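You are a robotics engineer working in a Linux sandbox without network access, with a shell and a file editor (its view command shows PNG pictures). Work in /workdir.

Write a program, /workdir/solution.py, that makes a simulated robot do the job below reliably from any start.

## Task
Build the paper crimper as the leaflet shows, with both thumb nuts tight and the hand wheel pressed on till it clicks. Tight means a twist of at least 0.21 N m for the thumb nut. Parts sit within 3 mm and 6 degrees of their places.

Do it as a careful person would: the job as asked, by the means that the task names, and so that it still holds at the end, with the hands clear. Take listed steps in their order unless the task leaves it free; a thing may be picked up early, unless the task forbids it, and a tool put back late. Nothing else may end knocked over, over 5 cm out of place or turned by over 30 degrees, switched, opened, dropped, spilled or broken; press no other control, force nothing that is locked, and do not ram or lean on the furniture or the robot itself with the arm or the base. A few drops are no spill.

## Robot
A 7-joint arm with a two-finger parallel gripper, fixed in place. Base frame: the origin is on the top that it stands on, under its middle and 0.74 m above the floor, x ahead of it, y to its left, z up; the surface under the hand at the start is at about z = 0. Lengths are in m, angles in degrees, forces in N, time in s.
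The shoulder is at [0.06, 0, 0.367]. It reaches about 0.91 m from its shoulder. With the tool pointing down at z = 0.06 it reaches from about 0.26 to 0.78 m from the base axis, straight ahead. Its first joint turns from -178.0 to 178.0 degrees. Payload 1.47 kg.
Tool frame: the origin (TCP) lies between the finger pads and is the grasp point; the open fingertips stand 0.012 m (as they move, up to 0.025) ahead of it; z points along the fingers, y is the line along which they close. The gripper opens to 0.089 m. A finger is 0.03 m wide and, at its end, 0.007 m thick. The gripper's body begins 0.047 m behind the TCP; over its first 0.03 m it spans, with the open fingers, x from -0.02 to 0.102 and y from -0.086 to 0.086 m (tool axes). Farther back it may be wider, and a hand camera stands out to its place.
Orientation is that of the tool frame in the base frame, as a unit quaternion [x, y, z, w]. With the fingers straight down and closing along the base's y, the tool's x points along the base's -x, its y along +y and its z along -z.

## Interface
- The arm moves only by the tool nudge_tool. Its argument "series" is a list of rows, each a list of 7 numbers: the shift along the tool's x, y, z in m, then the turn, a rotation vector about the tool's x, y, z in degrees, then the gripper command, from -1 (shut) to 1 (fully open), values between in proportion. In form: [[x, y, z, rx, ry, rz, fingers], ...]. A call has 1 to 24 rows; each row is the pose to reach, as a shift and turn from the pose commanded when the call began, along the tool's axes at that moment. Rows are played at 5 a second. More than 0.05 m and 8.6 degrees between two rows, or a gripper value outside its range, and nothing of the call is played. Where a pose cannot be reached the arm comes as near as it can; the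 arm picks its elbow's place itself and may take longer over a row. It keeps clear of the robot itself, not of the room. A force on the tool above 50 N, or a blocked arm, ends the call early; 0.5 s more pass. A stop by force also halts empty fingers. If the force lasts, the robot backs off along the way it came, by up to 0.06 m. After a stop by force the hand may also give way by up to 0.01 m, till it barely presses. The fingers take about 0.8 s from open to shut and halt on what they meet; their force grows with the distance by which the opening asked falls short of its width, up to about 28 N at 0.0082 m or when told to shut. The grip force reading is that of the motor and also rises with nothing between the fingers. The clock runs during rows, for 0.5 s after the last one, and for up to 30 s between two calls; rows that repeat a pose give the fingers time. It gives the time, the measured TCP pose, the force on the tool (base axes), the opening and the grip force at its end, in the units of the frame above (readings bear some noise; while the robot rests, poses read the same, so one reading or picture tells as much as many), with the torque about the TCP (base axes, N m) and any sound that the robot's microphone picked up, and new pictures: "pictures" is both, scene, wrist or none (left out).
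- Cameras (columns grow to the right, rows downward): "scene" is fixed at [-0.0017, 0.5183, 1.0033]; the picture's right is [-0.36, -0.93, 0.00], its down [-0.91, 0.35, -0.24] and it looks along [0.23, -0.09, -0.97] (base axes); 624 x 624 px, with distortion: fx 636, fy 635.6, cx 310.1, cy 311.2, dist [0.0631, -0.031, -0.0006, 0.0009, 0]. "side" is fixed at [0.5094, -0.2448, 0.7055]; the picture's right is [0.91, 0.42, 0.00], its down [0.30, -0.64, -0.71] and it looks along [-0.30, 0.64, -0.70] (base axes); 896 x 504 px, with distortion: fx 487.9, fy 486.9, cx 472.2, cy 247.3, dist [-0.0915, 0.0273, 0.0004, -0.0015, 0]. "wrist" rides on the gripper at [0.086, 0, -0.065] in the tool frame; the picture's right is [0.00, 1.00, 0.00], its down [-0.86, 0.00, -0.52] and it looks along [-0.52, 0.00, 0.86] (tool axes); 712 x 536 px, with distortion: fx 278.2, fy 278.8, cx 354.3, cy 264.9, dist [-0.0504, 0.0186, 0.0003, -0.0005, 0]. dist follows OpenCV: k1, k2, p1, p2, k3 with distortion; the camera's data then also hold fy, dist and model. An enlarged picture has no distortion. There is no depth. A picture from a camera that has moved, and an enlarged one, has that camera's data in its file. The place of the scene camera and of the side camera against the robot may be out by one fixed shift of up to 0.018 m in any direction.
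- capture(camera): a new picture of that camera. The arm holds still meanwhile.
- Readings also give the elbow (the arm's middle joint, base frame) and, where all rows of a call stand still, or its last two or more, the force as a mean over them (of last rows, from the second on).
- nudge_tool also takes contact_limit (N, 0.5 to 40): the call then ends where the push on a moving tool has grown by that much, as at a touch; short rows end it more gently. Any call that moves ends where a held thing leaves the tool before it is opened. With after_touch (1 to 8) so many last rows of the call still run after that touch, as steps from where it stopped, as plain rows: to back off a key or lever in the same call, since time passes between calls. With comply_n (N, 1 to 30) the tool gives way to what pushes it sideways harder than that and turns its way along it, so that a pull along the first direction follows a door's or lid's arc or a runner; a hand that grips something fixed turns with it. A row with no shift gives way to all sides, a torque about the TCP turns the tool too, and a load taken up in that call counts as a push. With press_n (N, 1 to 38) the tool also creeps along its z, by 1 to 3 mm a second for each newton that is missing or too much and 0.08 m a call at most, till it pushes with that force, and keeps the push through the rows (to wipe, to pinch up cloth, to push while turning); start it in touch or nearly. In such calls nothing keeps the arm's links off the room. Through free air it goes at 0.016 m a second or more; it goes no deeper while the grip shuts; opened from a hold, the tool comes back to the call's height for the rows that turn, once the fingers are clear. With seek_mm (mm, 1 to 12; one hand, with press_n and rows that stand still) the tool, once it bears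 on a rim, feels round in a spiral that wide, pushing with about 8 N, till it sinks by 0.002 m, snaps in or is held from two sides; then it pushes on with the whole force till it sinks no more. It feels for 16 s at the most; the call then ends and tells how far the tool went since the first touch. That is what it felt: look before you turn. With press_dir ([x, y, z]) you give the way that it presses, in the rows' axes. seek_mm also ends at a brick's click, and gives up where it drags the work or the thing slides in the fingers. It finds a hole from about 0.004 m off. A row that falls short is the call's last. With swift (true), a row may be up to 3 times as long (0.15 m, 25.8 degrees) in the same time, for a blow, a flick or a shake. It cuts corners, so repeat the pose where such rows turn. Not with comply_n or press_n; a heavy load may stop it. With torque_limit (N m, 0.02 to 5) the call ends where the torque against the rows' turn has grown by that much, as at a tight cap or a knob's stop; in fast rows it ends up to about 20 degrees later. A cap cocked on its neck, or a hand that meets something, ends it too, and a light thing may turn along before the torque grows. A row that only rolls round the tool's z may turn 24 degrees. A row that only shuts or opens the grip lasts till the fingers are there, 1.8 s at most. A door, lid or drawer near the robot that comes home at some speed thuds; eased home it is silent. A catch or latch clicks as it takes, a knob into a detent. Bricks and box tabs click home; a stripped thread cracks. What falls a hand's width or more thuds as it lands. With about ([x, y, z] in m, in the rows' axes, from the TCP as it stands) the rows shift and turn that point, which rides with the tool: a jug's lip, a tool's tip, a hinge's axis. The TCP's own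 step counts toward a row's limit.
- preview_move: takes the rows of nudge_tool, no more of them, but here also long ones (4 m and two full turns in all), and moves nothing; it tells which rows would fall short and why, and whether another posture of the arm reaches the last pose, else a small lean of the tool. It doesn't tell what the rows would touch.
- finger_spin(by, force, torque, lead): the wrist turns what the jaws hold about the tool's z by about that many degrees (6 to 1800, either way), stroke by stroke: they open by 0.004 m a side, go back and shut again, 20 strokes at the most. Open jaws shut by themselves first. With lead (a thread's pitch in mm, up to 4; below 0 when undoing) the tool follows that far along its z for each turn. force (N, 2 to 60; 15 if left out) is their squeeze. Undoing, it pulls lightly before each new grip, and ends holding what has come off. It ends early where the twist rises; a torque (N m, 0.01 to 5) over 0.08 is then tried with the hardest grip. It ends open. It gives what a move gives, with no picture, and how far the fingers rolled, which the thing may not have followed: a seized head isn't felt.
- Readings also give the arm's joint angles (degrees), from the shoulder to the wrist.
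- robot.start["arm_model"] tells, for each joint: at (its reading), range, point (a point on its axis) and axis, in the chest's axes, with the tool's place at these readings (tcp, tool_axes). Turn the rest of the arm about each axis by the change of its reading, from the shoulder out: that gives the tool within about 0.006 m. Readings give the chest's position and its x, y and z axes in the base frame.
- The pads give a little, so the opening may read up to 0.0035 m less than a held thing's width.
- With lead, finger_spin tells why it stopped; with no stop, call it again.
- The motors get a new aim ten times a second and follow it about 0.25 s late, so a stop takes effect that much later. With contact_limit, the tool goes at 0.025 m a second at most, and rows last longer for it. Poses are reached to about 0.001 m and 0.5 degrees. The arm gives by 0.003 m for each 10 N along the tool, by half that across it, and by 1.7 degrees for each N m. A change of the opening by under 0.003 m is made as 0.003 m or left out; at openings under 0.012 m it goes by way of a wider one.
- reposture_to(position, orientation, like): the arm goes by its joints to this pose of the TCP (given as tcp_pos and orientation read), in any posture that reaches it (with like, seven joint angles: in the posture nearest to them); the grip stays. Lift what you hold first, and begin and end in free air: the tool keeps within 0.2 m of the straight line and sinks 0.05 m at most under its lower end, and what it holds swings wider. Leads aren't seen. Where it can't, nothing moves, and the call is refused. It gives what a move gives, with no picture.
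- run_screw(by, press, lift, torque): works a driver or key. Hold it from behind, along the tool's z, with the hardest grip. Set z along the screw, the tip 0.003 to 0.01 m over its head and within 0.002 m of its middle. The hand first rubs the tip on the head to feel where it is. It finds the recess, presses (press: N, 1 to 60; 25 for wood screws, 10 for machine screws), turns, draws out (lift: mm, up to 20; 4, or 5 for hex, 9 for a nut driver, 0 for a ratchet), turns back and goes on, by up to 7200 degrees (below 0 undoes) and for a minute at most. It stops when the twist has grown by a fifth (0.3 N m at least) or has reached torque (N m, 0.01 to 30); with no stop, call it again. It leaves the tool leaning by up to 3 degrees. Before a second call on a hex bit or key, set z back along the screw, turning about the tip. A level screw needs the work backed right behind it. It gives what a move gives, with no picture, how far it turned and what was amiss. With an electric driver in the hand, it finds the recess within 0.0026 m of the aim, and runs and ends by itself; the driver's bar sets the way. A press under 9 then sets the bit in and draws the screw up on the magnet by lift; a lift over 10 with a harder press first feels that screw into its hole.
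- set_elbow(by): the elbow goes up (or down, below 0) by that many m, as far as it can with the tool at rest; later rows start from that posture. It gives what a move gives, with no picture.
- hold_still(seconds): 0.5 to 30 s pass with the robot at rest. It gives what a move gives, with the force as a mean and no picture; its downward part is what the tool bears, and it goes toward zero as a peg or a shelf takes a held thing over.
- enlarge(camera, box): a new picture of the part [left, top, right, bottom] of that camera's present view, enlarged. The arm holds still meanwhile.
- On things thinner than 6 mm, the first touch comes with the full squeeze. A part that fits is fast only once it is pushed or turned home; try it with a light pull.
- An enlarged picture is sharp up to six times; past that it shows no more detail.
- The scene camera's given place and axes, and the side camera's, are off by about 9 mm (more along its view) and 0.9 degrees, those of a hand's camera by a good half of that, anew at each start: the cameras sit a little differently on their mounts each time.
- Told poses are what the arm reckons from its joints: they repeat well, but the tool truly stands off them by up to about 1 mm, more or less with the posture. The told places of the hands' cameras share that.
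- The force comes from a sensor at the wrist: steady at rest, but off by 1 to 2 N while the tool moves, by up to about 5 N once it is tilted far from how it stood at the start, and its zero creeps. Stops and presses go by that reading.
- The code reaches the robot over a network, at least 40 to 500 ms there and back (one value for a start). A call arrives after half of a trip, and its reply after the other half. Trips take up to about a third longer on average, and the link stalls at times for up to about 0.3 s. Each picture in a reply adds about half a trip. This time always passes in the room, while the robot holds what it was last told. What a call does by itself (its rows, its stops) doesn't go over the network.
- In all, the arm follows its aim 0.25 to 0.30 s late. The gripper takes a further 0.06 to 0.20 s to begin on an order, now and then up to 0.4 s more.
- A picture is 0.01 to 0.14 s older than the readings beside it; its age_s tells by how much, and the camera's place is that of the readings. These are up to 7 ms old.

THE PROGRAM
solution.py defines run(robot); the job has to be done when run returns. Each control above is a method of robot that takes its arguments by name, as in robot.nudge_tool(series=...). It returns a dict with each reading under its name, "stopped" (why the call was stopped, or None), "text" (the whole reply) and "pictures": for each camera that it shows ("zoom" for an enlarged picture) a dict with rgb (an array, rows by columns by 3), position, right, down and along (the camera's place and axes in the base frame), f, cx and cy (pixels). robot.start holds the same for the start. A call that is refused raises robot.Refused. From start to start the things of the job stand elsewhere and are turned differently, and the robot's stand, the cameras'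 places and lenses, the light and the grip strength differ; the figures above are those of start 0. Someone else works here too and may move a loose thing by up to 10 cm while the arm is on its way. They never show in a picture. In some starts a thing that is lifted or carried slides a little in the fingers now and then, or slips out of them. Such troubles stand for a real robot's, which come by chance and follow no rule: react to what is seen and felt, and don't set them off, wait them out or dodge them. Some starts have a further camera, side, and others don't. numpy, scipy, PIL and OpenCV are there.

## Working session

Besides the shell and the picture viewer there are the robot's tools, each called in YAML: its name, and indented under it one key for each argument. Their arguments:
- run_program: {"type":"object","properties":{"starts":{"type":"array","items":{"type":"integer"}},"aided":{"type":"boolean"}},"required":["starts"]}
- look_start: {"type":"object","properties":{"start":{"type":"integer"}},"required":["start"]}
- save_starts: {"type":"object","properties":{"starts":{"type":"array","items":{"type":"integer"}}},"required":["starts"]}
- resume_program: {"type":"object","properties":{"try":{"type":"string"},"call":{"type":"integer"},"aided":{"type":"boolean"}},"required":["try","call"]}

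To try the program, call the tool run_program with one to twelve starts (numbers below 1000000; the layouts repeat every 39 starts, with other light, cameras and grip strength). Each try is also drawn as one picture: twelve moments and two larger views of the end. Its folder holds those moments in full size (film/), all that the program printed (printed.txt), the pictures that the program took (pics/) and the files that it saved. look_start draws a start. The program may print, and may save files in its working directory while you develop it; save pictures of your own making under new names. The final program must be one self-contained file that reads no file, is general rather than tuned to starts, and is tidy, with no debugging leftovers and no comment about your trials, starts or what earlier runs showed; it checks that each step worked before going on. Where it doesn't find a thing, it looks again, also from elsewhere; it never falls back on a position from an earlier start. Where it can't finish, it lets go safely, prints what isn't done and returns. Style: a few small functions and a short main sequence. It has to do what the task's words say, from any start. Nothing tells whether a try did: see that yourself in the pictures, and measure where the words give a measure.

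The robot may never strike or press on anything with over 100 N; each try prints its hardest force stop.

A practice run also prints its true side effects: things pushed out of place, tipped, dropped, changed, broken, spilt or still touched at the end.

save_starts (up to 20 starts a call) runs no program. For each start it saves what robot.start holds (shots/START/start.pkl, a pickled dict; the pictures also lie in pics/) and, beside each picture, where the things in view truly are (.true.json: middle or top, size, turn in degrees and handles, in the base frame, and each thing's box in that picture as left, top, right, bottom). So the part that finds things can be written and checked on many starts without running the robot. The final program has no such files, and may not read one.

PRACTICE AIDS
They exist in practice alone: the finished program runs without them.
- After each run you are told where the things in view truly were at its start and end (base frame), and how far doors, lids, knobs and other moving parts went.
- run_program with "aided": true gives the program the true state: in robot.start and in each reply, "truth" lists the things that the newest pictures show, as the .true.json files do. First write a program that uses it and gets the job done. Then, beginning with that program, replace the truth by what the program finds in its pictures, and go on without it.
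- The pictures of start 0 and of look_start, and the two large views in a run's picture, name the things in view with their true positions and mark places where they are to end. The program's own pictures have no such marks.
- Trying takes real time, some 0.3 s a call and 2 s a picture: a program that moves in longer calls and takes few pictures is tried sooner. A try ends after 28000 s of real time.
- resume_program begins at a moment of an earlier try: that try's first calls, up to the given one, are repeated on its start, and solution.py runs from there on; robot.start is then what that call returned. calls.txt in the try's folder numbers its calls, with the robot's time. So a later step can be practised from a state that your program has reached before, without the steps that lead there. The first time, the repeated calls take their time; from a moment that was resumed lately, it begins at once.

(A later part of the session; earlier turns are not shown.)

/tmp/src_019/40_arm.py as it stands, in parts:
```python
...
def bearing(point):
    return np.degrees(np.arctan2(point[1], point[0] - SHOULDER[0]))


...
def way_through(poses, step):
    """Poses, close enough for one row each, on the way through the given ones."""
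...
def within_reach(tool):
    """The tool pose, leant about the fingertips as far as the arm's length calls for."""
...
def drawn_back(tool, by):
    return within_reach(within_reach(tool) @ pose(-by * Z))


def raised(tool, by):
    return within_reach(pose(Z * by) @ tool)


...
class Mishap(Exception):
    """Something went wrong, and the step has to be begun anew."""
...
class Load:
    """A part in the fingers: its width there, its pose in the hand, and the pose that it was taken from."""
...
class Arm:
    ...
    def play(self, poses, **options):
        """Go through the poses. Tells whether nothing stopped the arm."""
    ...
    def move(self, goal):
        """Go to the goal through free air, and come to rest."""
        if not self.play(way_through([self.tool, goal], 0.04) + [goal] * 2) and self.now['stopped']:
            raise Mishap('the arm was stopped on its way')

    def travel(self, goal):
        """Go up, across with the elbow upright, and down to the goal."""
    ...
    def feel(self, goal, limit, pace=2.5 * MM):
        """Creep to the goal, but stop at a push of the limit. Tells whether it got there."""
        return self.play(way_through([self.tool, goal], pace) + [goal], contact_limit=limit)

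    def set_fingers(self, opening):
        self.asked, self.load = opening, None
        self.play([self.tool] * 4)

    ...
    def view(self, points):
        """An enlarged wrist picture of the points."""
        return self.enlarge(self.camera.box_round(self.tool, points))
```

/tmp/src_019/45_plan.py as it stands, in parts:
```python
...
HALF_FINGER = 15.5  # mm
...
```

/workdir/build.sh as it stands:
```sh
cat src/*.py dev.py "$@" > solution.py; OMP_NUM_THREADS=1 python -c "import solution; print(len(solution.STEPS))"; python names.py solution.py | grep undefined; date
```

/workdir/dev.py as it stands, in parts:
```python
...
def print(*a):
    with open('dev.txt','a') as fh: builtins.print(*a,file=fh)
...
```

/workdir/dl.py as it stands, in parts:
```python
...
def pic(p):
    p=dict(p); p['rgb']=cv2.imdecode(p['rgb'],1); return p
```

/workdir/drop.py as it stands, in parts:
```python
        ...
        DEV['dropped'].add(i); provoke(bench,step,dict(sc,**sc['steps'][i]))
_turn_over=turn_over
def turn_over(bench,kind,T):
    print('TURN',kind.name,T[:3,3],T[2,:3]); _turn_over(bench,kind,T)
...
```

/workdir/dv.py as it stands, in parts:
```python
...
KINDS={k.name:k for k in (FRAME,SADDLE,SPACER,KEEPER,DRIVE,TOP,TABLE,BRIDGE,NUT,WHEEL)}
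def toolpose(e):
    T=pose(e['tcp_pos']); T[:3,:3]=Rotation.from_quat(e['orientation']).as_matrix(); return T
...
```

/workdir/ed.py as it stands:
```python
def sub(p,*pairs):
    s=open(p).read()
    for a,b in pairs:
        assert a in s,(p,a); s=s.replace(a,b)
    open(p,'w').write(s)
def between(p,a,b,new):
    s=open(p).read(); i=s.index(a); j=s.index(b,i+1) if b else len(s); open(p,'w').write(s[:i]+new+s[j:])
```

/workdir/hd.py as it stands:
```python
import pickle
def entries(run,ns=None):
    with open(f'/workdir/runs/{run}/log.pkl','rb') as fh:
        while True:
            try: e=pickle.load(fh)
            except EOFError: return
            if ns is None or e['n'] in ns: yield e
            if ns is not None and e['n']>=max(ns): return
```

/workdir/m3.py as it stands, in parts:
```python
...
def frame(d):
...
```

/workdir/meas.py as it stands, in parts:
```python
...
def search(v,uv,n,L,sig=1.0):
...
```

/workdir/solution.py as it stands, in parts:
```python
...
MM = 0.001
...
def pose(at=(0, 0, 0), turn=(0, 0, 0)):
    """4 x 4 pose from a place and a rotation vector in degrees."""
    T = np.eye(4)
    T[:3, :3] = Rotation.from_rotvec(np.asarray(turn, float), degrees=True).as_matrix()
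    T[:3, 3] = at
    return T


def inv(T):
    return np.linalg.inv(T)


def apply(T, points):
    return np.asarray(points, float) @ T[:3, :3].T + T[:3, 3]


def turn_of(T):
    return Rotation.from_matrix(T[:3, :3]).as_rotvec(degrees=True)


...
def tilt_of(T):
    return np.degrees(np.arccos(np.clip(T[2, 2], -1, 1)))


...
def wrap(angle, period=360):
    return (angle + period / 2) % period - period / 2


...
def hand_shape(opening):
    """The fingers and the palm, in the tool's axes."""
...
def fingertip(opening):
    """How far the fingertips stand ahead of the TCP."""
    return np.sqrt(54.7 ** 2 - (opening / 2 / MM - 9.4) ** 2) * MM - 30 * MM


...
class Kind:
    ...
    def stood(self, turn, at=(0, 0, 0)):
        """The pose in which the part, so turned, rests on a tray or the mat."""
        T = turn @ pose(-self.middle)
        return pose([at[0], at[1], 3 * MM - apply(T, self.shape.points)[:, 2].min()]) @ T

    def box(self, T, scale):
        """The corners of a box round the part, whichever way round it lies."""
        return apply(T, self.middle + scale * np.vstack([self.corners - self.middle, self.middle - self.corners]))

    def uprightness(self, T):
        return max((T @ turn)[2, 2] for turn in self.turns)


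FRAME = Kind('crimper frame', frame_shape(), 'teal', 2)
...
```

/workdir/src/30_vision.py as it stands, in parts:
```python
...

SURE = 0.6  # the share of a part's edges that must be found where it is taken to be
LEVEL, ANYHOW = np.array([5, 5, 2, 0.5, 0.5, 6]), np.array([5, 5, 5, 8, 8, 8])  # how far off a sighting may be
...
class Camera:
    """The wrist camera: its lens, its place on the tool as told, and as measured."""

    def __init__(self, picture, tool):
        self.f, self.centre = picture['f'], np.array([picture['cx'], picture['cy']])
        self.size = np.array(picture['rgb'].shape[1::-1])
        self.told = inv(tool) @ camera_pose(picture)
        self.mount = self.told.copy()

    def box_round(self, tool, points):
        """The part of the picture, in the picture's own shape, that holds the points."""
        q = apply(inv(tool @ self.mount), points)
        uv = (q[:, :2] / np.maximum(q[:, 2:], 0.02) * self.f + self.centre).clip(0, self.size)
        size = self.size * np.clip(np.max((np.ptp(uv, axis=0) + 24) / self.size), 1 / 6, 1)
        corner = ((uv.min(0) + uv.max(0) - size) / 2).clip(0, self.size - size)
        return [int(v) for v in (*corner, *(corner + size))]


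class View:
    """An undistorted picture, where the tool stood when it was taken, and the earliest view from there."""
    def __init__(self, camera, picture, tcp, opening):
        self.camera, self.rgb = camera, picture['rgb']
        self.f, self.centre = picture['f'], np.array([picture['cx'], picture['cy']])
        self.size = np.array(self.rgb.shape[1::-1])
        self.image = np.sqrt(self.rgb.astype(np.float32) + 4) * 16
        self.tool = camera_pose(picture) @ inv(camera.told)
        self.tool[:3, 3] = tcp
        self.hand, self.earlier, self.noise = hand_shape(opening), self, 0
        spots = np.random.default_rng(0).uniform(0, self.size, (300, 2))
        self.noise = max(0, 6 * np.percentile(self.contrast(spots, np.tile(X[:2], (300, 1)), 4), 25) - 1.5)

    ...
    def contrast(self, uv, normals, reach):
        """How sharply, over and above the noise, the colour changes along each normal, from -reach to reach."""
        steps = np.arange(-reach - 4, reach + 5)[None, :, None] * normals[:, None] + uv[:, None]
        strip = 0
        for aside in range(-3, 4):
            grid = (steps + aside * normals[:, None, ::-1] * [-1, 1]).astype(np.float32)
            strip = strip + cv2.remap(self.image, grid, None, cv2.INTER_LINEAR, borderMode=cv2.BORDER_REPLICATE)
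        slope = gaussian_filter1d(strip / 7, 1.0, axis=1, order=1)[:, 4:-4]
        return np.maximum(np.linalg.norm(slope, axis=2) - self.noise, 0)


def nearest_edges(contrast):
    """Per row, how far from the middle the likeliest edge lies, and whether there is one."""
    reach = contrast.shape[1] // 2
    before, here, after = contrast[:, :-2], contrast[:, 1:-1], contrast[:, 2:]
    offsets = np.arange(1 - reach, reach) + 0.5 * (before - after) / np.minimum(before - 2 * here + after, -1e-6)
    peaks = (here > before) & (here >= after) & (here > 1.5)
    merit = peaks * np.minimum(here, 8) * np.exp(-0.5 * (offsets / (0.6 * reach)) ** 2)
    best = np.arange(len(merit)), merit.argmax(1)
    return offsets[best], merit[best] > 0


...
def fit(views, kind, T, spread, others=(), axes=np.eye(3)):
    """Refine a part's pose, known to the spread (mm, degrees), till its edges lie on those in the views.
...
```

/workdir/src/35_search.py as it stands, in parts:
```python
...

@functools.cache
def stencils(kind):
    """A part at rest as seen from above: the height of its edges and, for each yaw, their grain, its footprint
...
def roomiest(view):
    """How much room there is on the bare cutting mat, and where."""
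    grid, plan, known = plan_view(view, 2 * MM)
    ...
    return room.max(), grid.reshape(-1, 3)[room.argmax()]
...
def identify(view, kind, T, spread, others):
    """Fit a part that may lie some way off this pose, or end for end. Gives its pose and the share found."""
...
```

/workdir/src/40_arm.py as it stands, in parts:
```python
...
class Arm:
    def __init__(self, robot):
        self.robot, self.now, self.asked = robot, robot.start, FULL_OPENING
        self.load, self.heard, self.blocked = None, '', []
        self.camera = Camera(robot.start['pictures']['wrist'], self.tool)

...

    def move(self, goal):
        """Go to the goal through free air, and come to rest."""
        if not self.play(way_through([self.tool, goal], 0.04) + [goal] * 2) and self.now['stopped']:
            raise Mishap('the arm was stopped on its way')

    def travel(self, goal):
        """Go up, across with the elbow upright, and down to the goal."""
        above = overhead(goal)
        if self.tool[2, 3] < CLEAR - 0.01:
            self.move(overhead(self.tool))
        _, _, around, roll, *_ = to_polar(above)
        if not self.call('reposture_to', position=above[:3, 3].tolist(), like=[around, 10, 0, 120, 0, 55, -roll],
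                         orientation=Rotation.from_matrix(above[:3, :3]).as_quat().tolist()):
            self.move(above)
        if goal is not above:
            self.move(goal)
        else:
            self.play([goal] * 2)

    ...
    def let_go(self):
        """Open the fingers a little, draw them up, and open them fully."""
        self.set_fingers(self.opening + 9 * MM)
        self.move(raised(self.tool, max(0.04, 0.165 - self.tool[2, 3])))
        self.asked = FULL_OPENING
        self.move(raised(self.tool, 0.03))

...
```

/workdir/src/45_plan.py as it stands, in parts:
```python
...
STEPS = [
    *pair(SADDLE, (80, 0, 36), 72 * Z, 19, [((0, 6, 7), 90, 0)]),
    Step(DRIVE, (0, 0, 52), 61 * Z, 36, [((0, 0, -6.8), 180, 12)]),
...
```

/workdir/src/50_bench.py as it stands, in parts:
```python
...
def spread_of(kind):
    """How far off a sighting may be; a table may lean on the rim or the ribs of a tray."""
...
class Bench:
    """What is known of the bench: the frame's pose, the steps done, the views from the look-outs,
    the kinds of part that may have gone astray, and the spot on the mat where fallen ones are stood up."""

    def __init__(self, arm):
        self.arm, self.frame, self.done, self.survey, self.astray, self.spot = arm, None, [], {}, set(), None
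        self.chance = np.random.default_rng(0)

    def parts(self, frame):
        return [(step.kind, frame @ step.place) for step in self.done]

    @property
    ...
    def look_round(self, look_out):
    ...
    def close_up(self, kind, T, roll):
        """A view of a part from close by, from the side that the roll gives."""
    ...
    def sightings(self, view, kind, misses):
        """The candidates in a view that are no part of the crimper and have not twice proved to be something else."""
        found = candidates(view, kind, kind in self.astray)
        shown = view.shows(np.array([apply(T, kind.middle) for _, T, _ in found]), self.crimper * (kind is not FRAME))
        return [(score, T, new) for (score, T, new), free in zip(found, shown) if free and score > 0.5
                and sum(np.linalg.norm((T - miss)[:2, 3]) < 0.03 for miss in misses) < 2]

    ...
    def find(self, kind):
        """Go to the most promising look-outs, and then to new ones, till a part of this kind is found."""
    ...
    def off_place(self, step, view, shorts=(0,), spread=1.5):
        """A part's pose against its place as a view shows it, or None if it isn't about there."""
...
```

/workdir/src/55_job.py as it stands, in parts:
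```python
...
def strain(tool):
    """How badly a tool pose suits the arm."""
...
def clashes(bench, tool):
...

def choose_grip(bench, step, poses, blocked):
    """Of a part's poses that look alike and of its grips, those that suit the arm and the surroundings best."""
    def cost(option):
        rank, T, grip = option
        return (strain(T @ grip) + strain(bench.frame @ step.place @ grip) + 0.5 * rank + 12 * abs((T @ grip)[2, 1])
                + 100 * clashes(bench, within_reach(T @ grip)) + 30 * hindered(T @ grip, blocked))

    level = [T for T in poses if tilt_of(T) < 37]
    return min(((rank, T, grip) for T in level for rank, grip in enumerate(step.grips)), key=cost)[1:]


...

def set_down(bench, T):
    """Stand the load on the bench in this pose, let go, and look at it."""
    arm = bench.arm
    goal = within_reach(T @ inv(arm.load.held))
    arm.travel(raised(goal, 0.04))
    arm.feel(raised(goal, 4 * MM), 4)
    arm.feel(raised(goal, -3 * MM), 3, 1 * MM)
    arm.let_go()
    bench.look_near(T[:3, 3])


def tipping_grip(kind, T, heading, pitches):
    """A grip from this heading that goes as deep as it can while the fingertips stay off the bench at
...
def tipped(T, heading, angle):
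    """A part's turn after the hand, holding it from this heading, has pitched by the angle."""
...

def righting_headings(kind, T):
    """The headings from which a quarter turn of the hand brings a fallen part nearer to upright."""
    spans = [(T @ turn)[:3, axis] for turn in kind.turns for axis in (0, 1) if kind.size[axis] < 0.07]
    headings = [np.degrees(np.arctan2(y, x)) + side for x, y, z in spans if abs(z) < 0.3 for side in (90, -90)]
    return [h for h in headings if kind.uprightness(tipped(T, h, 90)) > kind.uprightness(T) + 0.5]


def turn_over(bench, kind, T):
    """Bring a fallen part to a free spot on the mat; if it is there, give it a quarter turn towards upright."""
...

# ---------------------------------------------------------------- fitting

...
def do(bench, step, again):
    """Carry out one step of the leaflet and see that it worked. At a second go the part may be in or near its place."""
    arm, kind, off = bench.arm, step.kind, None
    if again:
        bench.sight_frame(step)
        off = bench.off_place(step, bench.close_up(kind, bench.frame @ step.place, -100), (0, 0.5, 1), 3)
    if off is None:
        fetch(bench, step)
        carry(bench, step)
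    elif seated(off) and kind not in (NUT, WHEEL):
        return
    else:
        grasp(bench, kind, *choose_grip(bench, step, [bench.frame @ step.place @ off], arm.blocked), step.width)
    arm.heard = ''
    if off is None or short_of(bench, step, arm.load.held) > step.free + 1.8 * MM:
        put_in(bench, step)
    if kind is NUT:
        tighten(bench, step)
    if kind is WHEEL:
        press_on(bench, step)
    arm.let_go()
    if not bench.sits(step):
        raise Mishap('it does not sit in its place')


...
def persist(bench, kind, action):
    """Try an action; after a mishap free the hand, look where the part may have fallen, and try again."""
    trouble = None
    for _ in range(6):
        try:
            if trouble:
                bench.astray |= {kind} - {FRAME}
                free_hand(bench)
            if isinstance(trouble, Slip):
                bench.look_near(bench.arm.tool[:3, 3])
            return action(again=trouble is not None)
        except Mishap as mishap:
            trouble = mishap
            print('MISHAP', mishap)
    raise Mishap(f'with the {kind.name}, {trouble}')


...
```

View /tmp/a.png

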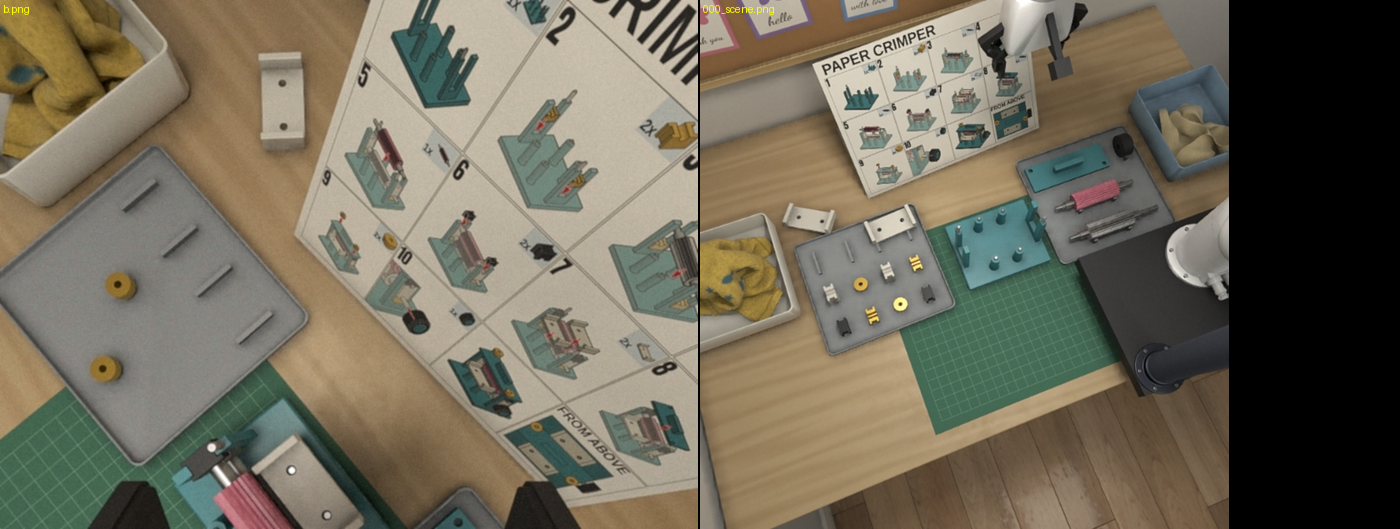

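```bash
cd /workdir && cp -r src /tmp/src_021 && python - <<'E'
from ed import *
sub('src/30_vision.py',
('''    """The wrist camera: its lens, its place on the tool as told, and as measured."""
''','''    """The wrist camera: its lens, its white balance, its place on the tool as told, and as measured."""
'''),
('''        self.mount = self.told.copy()
''','''        self.mount = self.told.copy()
        colours = cv2.blur(picture['rgb'] + 4.0, (5, 5)).reshape(-1, 3)
        palest = colours.min(1) * (colours.max(1) < 250)
        white = colours[palest >= np.percentile(palest, 95)].mean(0)
        self.gains = PAPER * white[1] / white
'''),
('''SURE = 0.6 ''','''PAPER = np.array([1.03, 1, 0.94])  # the tint of the palest things on the bench
SURE = 0.6 '''),
('''        self.camera, self.rgb = camera, picture['rgb']
''','''        self.camera, self.rgb = camera, np.uint8(np.minimum(picture['rgb'] * camera.gains + 0.5, 255))
'''),
('''        self.image = np.sqrt(self.rgb.astype(np.float32) + 4) * 16
''',''),
('''        self.hand, self.earlier, self.noise = hand_shape(opening), self, 0
''','''        self.hand, self.earlier, self.noise = hand_shape(opening), None, 0
'''),
('''        strip = 0
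        for aside''','''        strip, image = 0, shades(self)
        for aside'''),
('cv2.remap(self.image, grid','cv2.remap(image, grid'),
('''def nearest_edges(contrast):''','''@functools.lru_cache(2)
def shades(view):
    """A view's colours on a scale on which dark and light parts are about equally noisy."""
    return np.sqrt(view.rgb.astype(np.float32) + 4) * 16


def nearest_edges(contrast):'''))
sub('src/35_search.py',
('''@functools.cache
def candidates''','''@functools.lru_cache(24)
def candidates'''))
sub('src/40_arm.py',
('''        self.load, self.heard, self.blocked = None, '', []
''','''        self.load, self.heard = None, ''
'''),
('''    def move(self, goal):
        """Go to the goal through free air, and come to rest."""
        if not self.play(way_through([self.tool, goal], 0.04) + [goal] * 2) and self.now['stopped']:
''','''    def move(self, goal, **options):
        """Go to the goal through free air, and come to rest."""
        if not self.play(way_through([self.tool, goal], 0.04) + [goal] * 2, **options) and self.now['stopped']:
'''),
('''        """Go up, across with the elbow upright, and down to the goal."""''','''        """Go up, across with the elbow upright, and warily down to the goal."""'''),
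('''        if goal is not above:
            self.move(goal)
''','''        if goal is not above:
            self.move(goal, contact_limit=10)
'''),
('''        self.set_fingers(self.opening + 9 * MM)
''','''        self.set_fingers(self.asked or self.opening + 9 * MM)
'''))
sub('src/45_plan.py',("[((0, 6, 7), 90, 0)]","[((0, 8.5, 7), 90, 0)]"))
sub('src/50_bench.py',
('''    the kinds of part that may have gone astray, and the spot on the mat where fallen ones are stood up."""
''','''    the kinds of part that may have gone astray, the spot on the mat where fallen ones are stood up,
    and the tool poses in which a grasp has failed."""
'''),
('''        self.arm, self.frame, self.done, self.survey, self.astray, self.spot = arm, None, [], {}, set(), None
        self.chance = np.random.default_rng(0)
''','''        self.arm, self.frame, self.done, self.survey = arm, None, [], {}
        self.astray, self.spot, self.failed, self.chance = set(), None, [], np.random.default_rng(0)
'''),
('''if free and score > 0.5
''','''if free and score > 0.5 * (kind is not FRAME)
'''))
between('src/55_job.py','def choose_grip','def set_down','''def hindrance(bench, tool):
    """How often a grasp has failed with the fingers about here, plus how often with the camera about here."""
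    def near(point, other_point, other, within):
        return int(np.linalg.norm(apply(tool, point) - apply(other, other_point)) < within)

    finger, camera = 20 * MM * Y, bench.arm.camera.told[:3, 3]
    return sum(near(finger, finger, other, 12 * MM) + near(finger, -finger, other, 12 * MM)
               + near(camera, camera, other, 30 * MM) for other in bench.failed)


def awkwardness(bench, tool):
    return strain(tool) + 100 * clashes(bench, within_reach(tool)) + 30 * hindrance(bench, tool)


def choose_grip(bench, step, poses):
    """Of a part's poses that look alike and of its grips, those that suit the arm and the surroundings best."""
    def cost(option):
        rank, T, grip = option
        return (awkwardness(bench, T @ grip) + strain(bench.frame @ step.place @ grip)
                + 0.5 * rank + 12 * abs((T @ grip)[2, 1]))

    level = [T for T in poses if tilt_of(T) < 37]
    return min(((rank, T, grip) for T in level for rank, grip in enumerate(step.grips)), key=cost)[1:]


def shallower(arm, kind, T, grip, width):
    """The fingers have met something. Lift them off it, and give the grip from there if it still holds the part."""
    arm.move(raised(arm.tool, 2 * MM))
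    points = apply(inv(arm.tool) @ T, kind.shape.points)
    between = points[(np.abs(points[:, 0]) < HALF_FINGER * MM) & (points[:, 2] < fingertip(width) - 4.5 * MM)]
    if not len(between) or np.ptp(between[:, 1]) < width - 1 * MM:
        raise Mishap('the fingers met something')
    return grip @ pose(Z * (inv(T @ grip) @ arm.tool)[2, 3])


def grasp(bench, kind, T, grip, width):
    """Come down on a part, looking before and after, and shut the fingers on it.
    If it does not show from down there, it may be gone or only hidden, so look again from above."""
    arm, spread = bench.arm, spread_of(kind) / 2
    arm.asked = width + (5 if hindrance(bench, T @ grip) else 10) * MM
    bench.failed.append(T @ grip)
    arm.travel(drawn_back(T @ grip, 0.07))
    for again in (False, True):
        if again:
            arm.move(drawn_back(T @ grip, 0.07))
        views = [arm.view(kind.box(T, 1.3))]
        seen, share = identify(views[0], kind, T, spread, bench.crimper)
        if share < SURE or seen[:3, 0] @ T[:3, 0] < 0.8:
            raise Mishap('it is not where it was seen')
        T = seen
        arm.move(drawn_back(T @ grip, 0.065))
        if not arm.feel(within_reach(T @ grip), 5, 4 * MM):
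            grip = shallower(arm, kind, T, grip, width)
        views.append(arm.view(kind.box(T, 1.3)))
        seen, share = fit(views[1:], kind, T, spread, bench.crimper)
        if share > SURE - 0.1:
            T, _ = fit(views, kind, seen, spread / 2, bench.crimper)
            break
    arm.set_fingers(0)
    if abs(arm.opening - width) > 3.5 * MM:
        raise Mishap('the fingers did not close on it')
    off = inv(arm.tool) @ T @ grip
    arm.load = Load(kind, width, pose(off[:3, 3] * [1, 0, 1], turn_of(off) * Y) @ inv(grip), T)
    bench.failed.pop()


''')
between('src/55_job.py','def righting_headings','# ---------------------------------------------------------------- fitting','''def headings_across(kind, T, axes):
    """The headings from which the fingers can close along one of these axes of a part."""
    spans = [(T @ turn)[:3, axis] for turn in kind.turns for axis in axes if kind.size[axis] < 0.07]
    return [np.degrees(np.arctan2(y, x)) + side for x, y, z in spans if abs(z) < 0.3 for side in (90, -90)]


def rearrange(bench, kind, T):
    """Bring a part that is hemmed in or has fallen over to a free spot on the mat.
    If it lies there already, give it a quarter turn towards upright."""
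    def cost(heading):
        return awkwardness(bench, T @ tipping_grip(kind, T, heading, pitches)[0])

    righting = [heading for heading in headings_across(kind, T, (0, 1))
                if kind.uprightness(tipped(T, heading, 90)) > kind.uprightness(T) + 0.5]
    pitches, headings = (-20, 60), righting
    there = bench.spot is not None and np.linalg.norm((T[:3, 3] - bench.spot)[:2]) < 0.05
    if not there or min(map(cost, righting), default=np.inf) > 100:
        look_out, _ = max(bench.survey.values(), key=lambda seen: roomiest(seen[1])[0])
        bench.spot = roomiest(bench.look_round(look_out))[1]
        pitches, headings = (0, 0), headings_across(kind, T, (0, 1, 2))
    if not headings:
        raise Mishap('it lies so that it cannot be taken')
    heading = min(headings, key=cost)
    grasp(bench, kind, T, *tipping_grip(kind, T, heading, pitches))
    bench.arm.move(raised(bench.arm.tool, 0.06))
    heading = min(righting, key=lambda other: abs(wrap(other - heading)), default=heading)
    inwards = bearing(bench.spot) + 125 * np.sign(wrap(bearing(bench.frame[:3, 3]) - bearing(bench.spot)))
    set_down(bench, kind.stood(pose(turn=Z * (inwards - heading)) @ tipped(T, heading, np.ptp(pitches)), bench.spot))


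def fetch(bench, step):
    """Find a part, get it standing free if it does not, and lift it."""
    kind = step.kind
    for _ in range(6):
        T = bench.find(kind)
        if kind.uprightness(T) > 0.85:
            T, grip = choose_grip(bench, step, [T @ turn for turn in kind.turns])
            if hindrance(bench, T @ grip) < 3:
                grasp(bench, kind, T, grip, step.width)
                return bench.arm.move(raised(bench.arm.tool, 0.06))
        rearrange(bench, kind, T)
    raise Mishap('it would not stand up')


''')
sub('src/55_job.py',
("choose_grip(bench, step, [bench.frame @ step.place @ off], arm.blocked)","choose_grip(bench, step, [bench.frame @ step.place @ off])"),
("""    trouble = None
    for _ in range(6):""","""    trouble = None
    for _ in range(10):"""))
sub('drop.py',("_turn_over=turn_over\ndef turn_over(","_turn_over=rearrange\ndef rearrange("))
E
grep -n "earlier\|blocked\|\.image" src/*.py | cut -c1-160; sh build.sh; python names.py solution.py
```

```text
src/30_vision.py:47:        self.hand, self.earlier, self.noise = hand_shape(opening), None, 0
src/35_search.py:62:    now, then = (np.sqrt(cv2.blur(rgb, (2, 2)) + 4.0) for rgb in (plan, view.earlier.colours(grid)))
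src/50_bench.py:42:        view.earlier = self.survey[key][1].earlier if key in self.survey else view
14
undefined set()
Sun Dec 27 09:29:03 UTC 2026
unused local genexpr d
unused local hand_shape inner
unused local hand_shape outer
unused local hand_shape low
unused local hand_shape high
unused local misses mount
unused local misses frame
unused local candidates layers
unused local play fingers
unused local look_outs rings
undefined set()
unused {'os'}
unused methods ['__getattr__']
unused attrs {'truth'}
long [506, 578, 830, 895, 972, 1338, 1346, 1348, 1350, 1355, 1367, 1374]
```

```bash
cd /workdir && cat > res.py <<'E'
import re,glob,sys,collections
import numpy as np
out=collections.defaultdict(list)
for pat in sys.argv[1:]:
  for f in sorted(glob.glob(f'runs/{pat}*/dev.txt')):
    for t in open(f).read().split('== STEP ')[1:]:
        s=int(t.split()[0]); t=t.split('MISHAP')[-1]
        if ' end ' not in t: continue
        R=re.findall(r'RESULT \w+ \w+ \[([^]]*)\] \[([^]]*)\] ([\d.]+) ([\d.]+)',t[t.index(' end '):])
        if R:
            r=R[-1]; p=np.array(r[0].split(),float); a=np.array(r[1].split(),float)
            out[s].append((len(R),np.linalg.norm(p),np.linalg.norm(a[:2]) if s!=13 else np.linalg.norm(a[1:]),float(r[2]),float(r[3]),t.count(' end ')))
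for s in sorted(out):
    a=np.array(out[s]); print(f'{s:2d} n={len(a)} looks>1:{int((a[:,0]>1).sum())} off max {a[:,1].max():.1f} tilt max {a[:,2].max():.1f} share min {a[:,3].min():.2f} bared max {a[:,4].max():.2f} tries',a[:,5].astype(int))
E
python res.py 021
```

```text
 0 n=10 looks>1:0 off max 0.8 tilt max 0.6 share min 0.87 bared max 0.00 tries [1 1 1 2 1 1 5 1 1 1]
 1 n=10 looks>1:0 off max 0.7 tilt max 0.3 share min 0.97 bared max 0.00 tries [2 1 1 1 1 1 1 1 1 1]
 2 n=10 looks>1:0 off max 0.9 tilt max 0.4 share min 0.75 bared max 0.78 tries [1 1 1 1 1 1 1 1 1 1]
 3 n=8 looks>1:0 off max 1.0 tilt max 0.9 share min 0.92 bared max 0.43 tries [1 1 1 1 1 1 1 3]
 4 n=7 looks>1:0 off max 1.0 tilt max 0.4 share min 0.95 bared max 0.55 tries [4 1 1 1 1 1 1]
 5 n=7 looks>1:0 off max 0.8 tilt max 0.4 share min 0.81 bared max 0.70 tries [1 1 1 1 1 1 1]
 6 n=7 looks>1:0 off max 0.7 tilt max 0.3 share min 0.96 bared max 0.43 tries [2 2 1 1 4 1 1]
 7 n=7 looks>1:0 off max 1.1 tilt max 0.6 share min 0.88 bared max 0.44 tries [6 1 3 1 2 1 1]
 8 n=7 looks>1:0 off max 1.0 tilt max 0.7 share min 0.89 bared max 0.18 tries [1 1 1 1 1 1 1]
 9 n=7 looks>1:0 off max 0.8 tilt max 0.9 share min 0.87 bared max 0.21 tries [1 1 1 1 1 1 1]
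10 n=7 looks>1:0 off max 1.3 tilt max 0.5 share min 0.90 bared max 0.14 tries [2 1 1 2 1 1 1]
11 n=7 looks>1:0 off max 1.4 tilt max 0.6 share min 0.94 bared max 0.25 tries [2 1 1 1 1 1 1]
12 n=7 looks>1:0 off max 1.5 tilt max 0.4 share min 0.95 bared max 0.22 tries [1 1 1 1 1 1 1]
13 n=6 looks>1:0 off max 2.0 tilt max 0.4 share min 0.90 bared max 0.13 tries [1 1 1 1 1 1]
```

```bash
cd /workdir && python - <<'E'
import re,glob,collections
out=collections.defaultdict(list)
for f in sorted(glob.glob('runs/019*/dev.txt')+glob.glob('runs/02*/dev.txt')):
    for t in open(f).read().split('== STEP ')[1:]:
        for u in t.split('MISHAP')[1:]:
            m=re.search(r'RESULT \w+ (\w+) \[([^]]*)\] \[([^]]*)\] ([\d.]+) ([\d.]+)',u)
            if m and ' end ' not in u[:m.start()]: out[m[1]].append((float(m[4]),round(float(m[5]),2)))
for k,v in out.items(): print(k,sorted(v)[::-1][:7])
E
```

```text
saddle [(0.41, 0.0), (0.4, 0.0), (0.38, 0.0), (0.36, 0.0), (0.33, 1.0), (0.32, 0.0), (0.32, 0.0)]
roller [(0.6, 0.98), (0.57, 0.97), (0.32, 0.93), (0.31, 0.89)]
spacer [(0.53, 0.76), (0.49, 0.88), (0.49, 0.82), (0.48, 0.92), (0.42, 0.95)]
keeper [(0.5, 0.95), (0.45, 0.96), (0.44, 0.94), (0.41, 0.96), (0.41, 0.93), (0.41, 0.93), (0.4, 0.96)]
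table [(0.46, 0.76), (0.46, 0.76), (0.46, 0.7), (0.42, 0.88), (0.25, 0.78)]
bridge [(0.51, 0.98)]
wheel [(0.51, 0.79), (0.44, 0.6), (0.43, 0.62), (0.42, 0.59), (0.41, 0.79), (0.41, 0.68), (0.41, 0.65)]
nut [(0.32, 0.6), (0.29, 0.61), (0.29, 0.61), (0.29, 0.61), (0.29, 0.57), (0.26, 0.7), (0.23, 0.84)]
```

```bash
cd /workdir && python - <<'E'
from ed import *
sub('src/55_job.py',("""        off = bench.off_place(step, bench.close_up(kind, bench.frame @ step.place, -100), (0, 0.5, 1), 3)
""","""        view = bench.close_up(kind, bench.frame @ step.place, bench.chance.choice((-100, 100)))
        off = bench.off_place(step, view, (0, 0.5, 1), 3)
"""))
E
cat > t_n.py <<'E'
from dv import *
from hd import *
for run in sys.argv[1:]:
    L=list(entries(run,range(32))); cam=Camera(pic(L[0]['pictures']['wrist']),toolpose(L[0])); V=[]
    for e in L:
        if 'tcp_pos' in e: last=e
        if 'zoom' in e['pictures']: v=View(cam,pic(e['pictures']['zoom']),last['tcp_pos'],last['opening']); v.earlier=v; V.append(v)
    print(run,cam.gains.round(2),[(k.name.split()[1],round(float(max(candidates(v,k,False)[0][0] for v in V[::1])),2)) for k in KINDS.values()])
E
timeout 550 python -u t_n.py 021_start59 021_start56 021_start42; sh build.sh
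```

```text
021_start59 [0.91 1.   1.1 ] [('frame', 0.94), ('saddle', 1.53), ('spacer', 1.07), ('keeper', 1.02), ('roller', 1.26), ('roller', 1.24), ('table', 1.25), ('bridge', 1.61), ('nut', 1.65), ('wheel', 1.04)]
021_start56 [0.92 1.   1.05] [('frame', 0.98), ('saddle', 1.49), ('spacer', 1.06), ('keeper', 1.11), ('roller', 1.24), ('roller', 1.29), ('table', 1.2), ('bridge', 1.76), ('nut', 1.66), ('wheel', 1.07)]
021_start42 [1.01 1.   0.98] [('frame', 0.99), ('saddle', 1.5), ('spacer', 1.09), ('keeper', 1.14), ('roller', 1.15), ('roller', 1.19), ('table', 1.2), ('bridge', 1.52), ('nut', 1.66), ('wheel', 1.08)]
14
undefined set()
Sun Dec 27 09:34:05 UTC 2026
```

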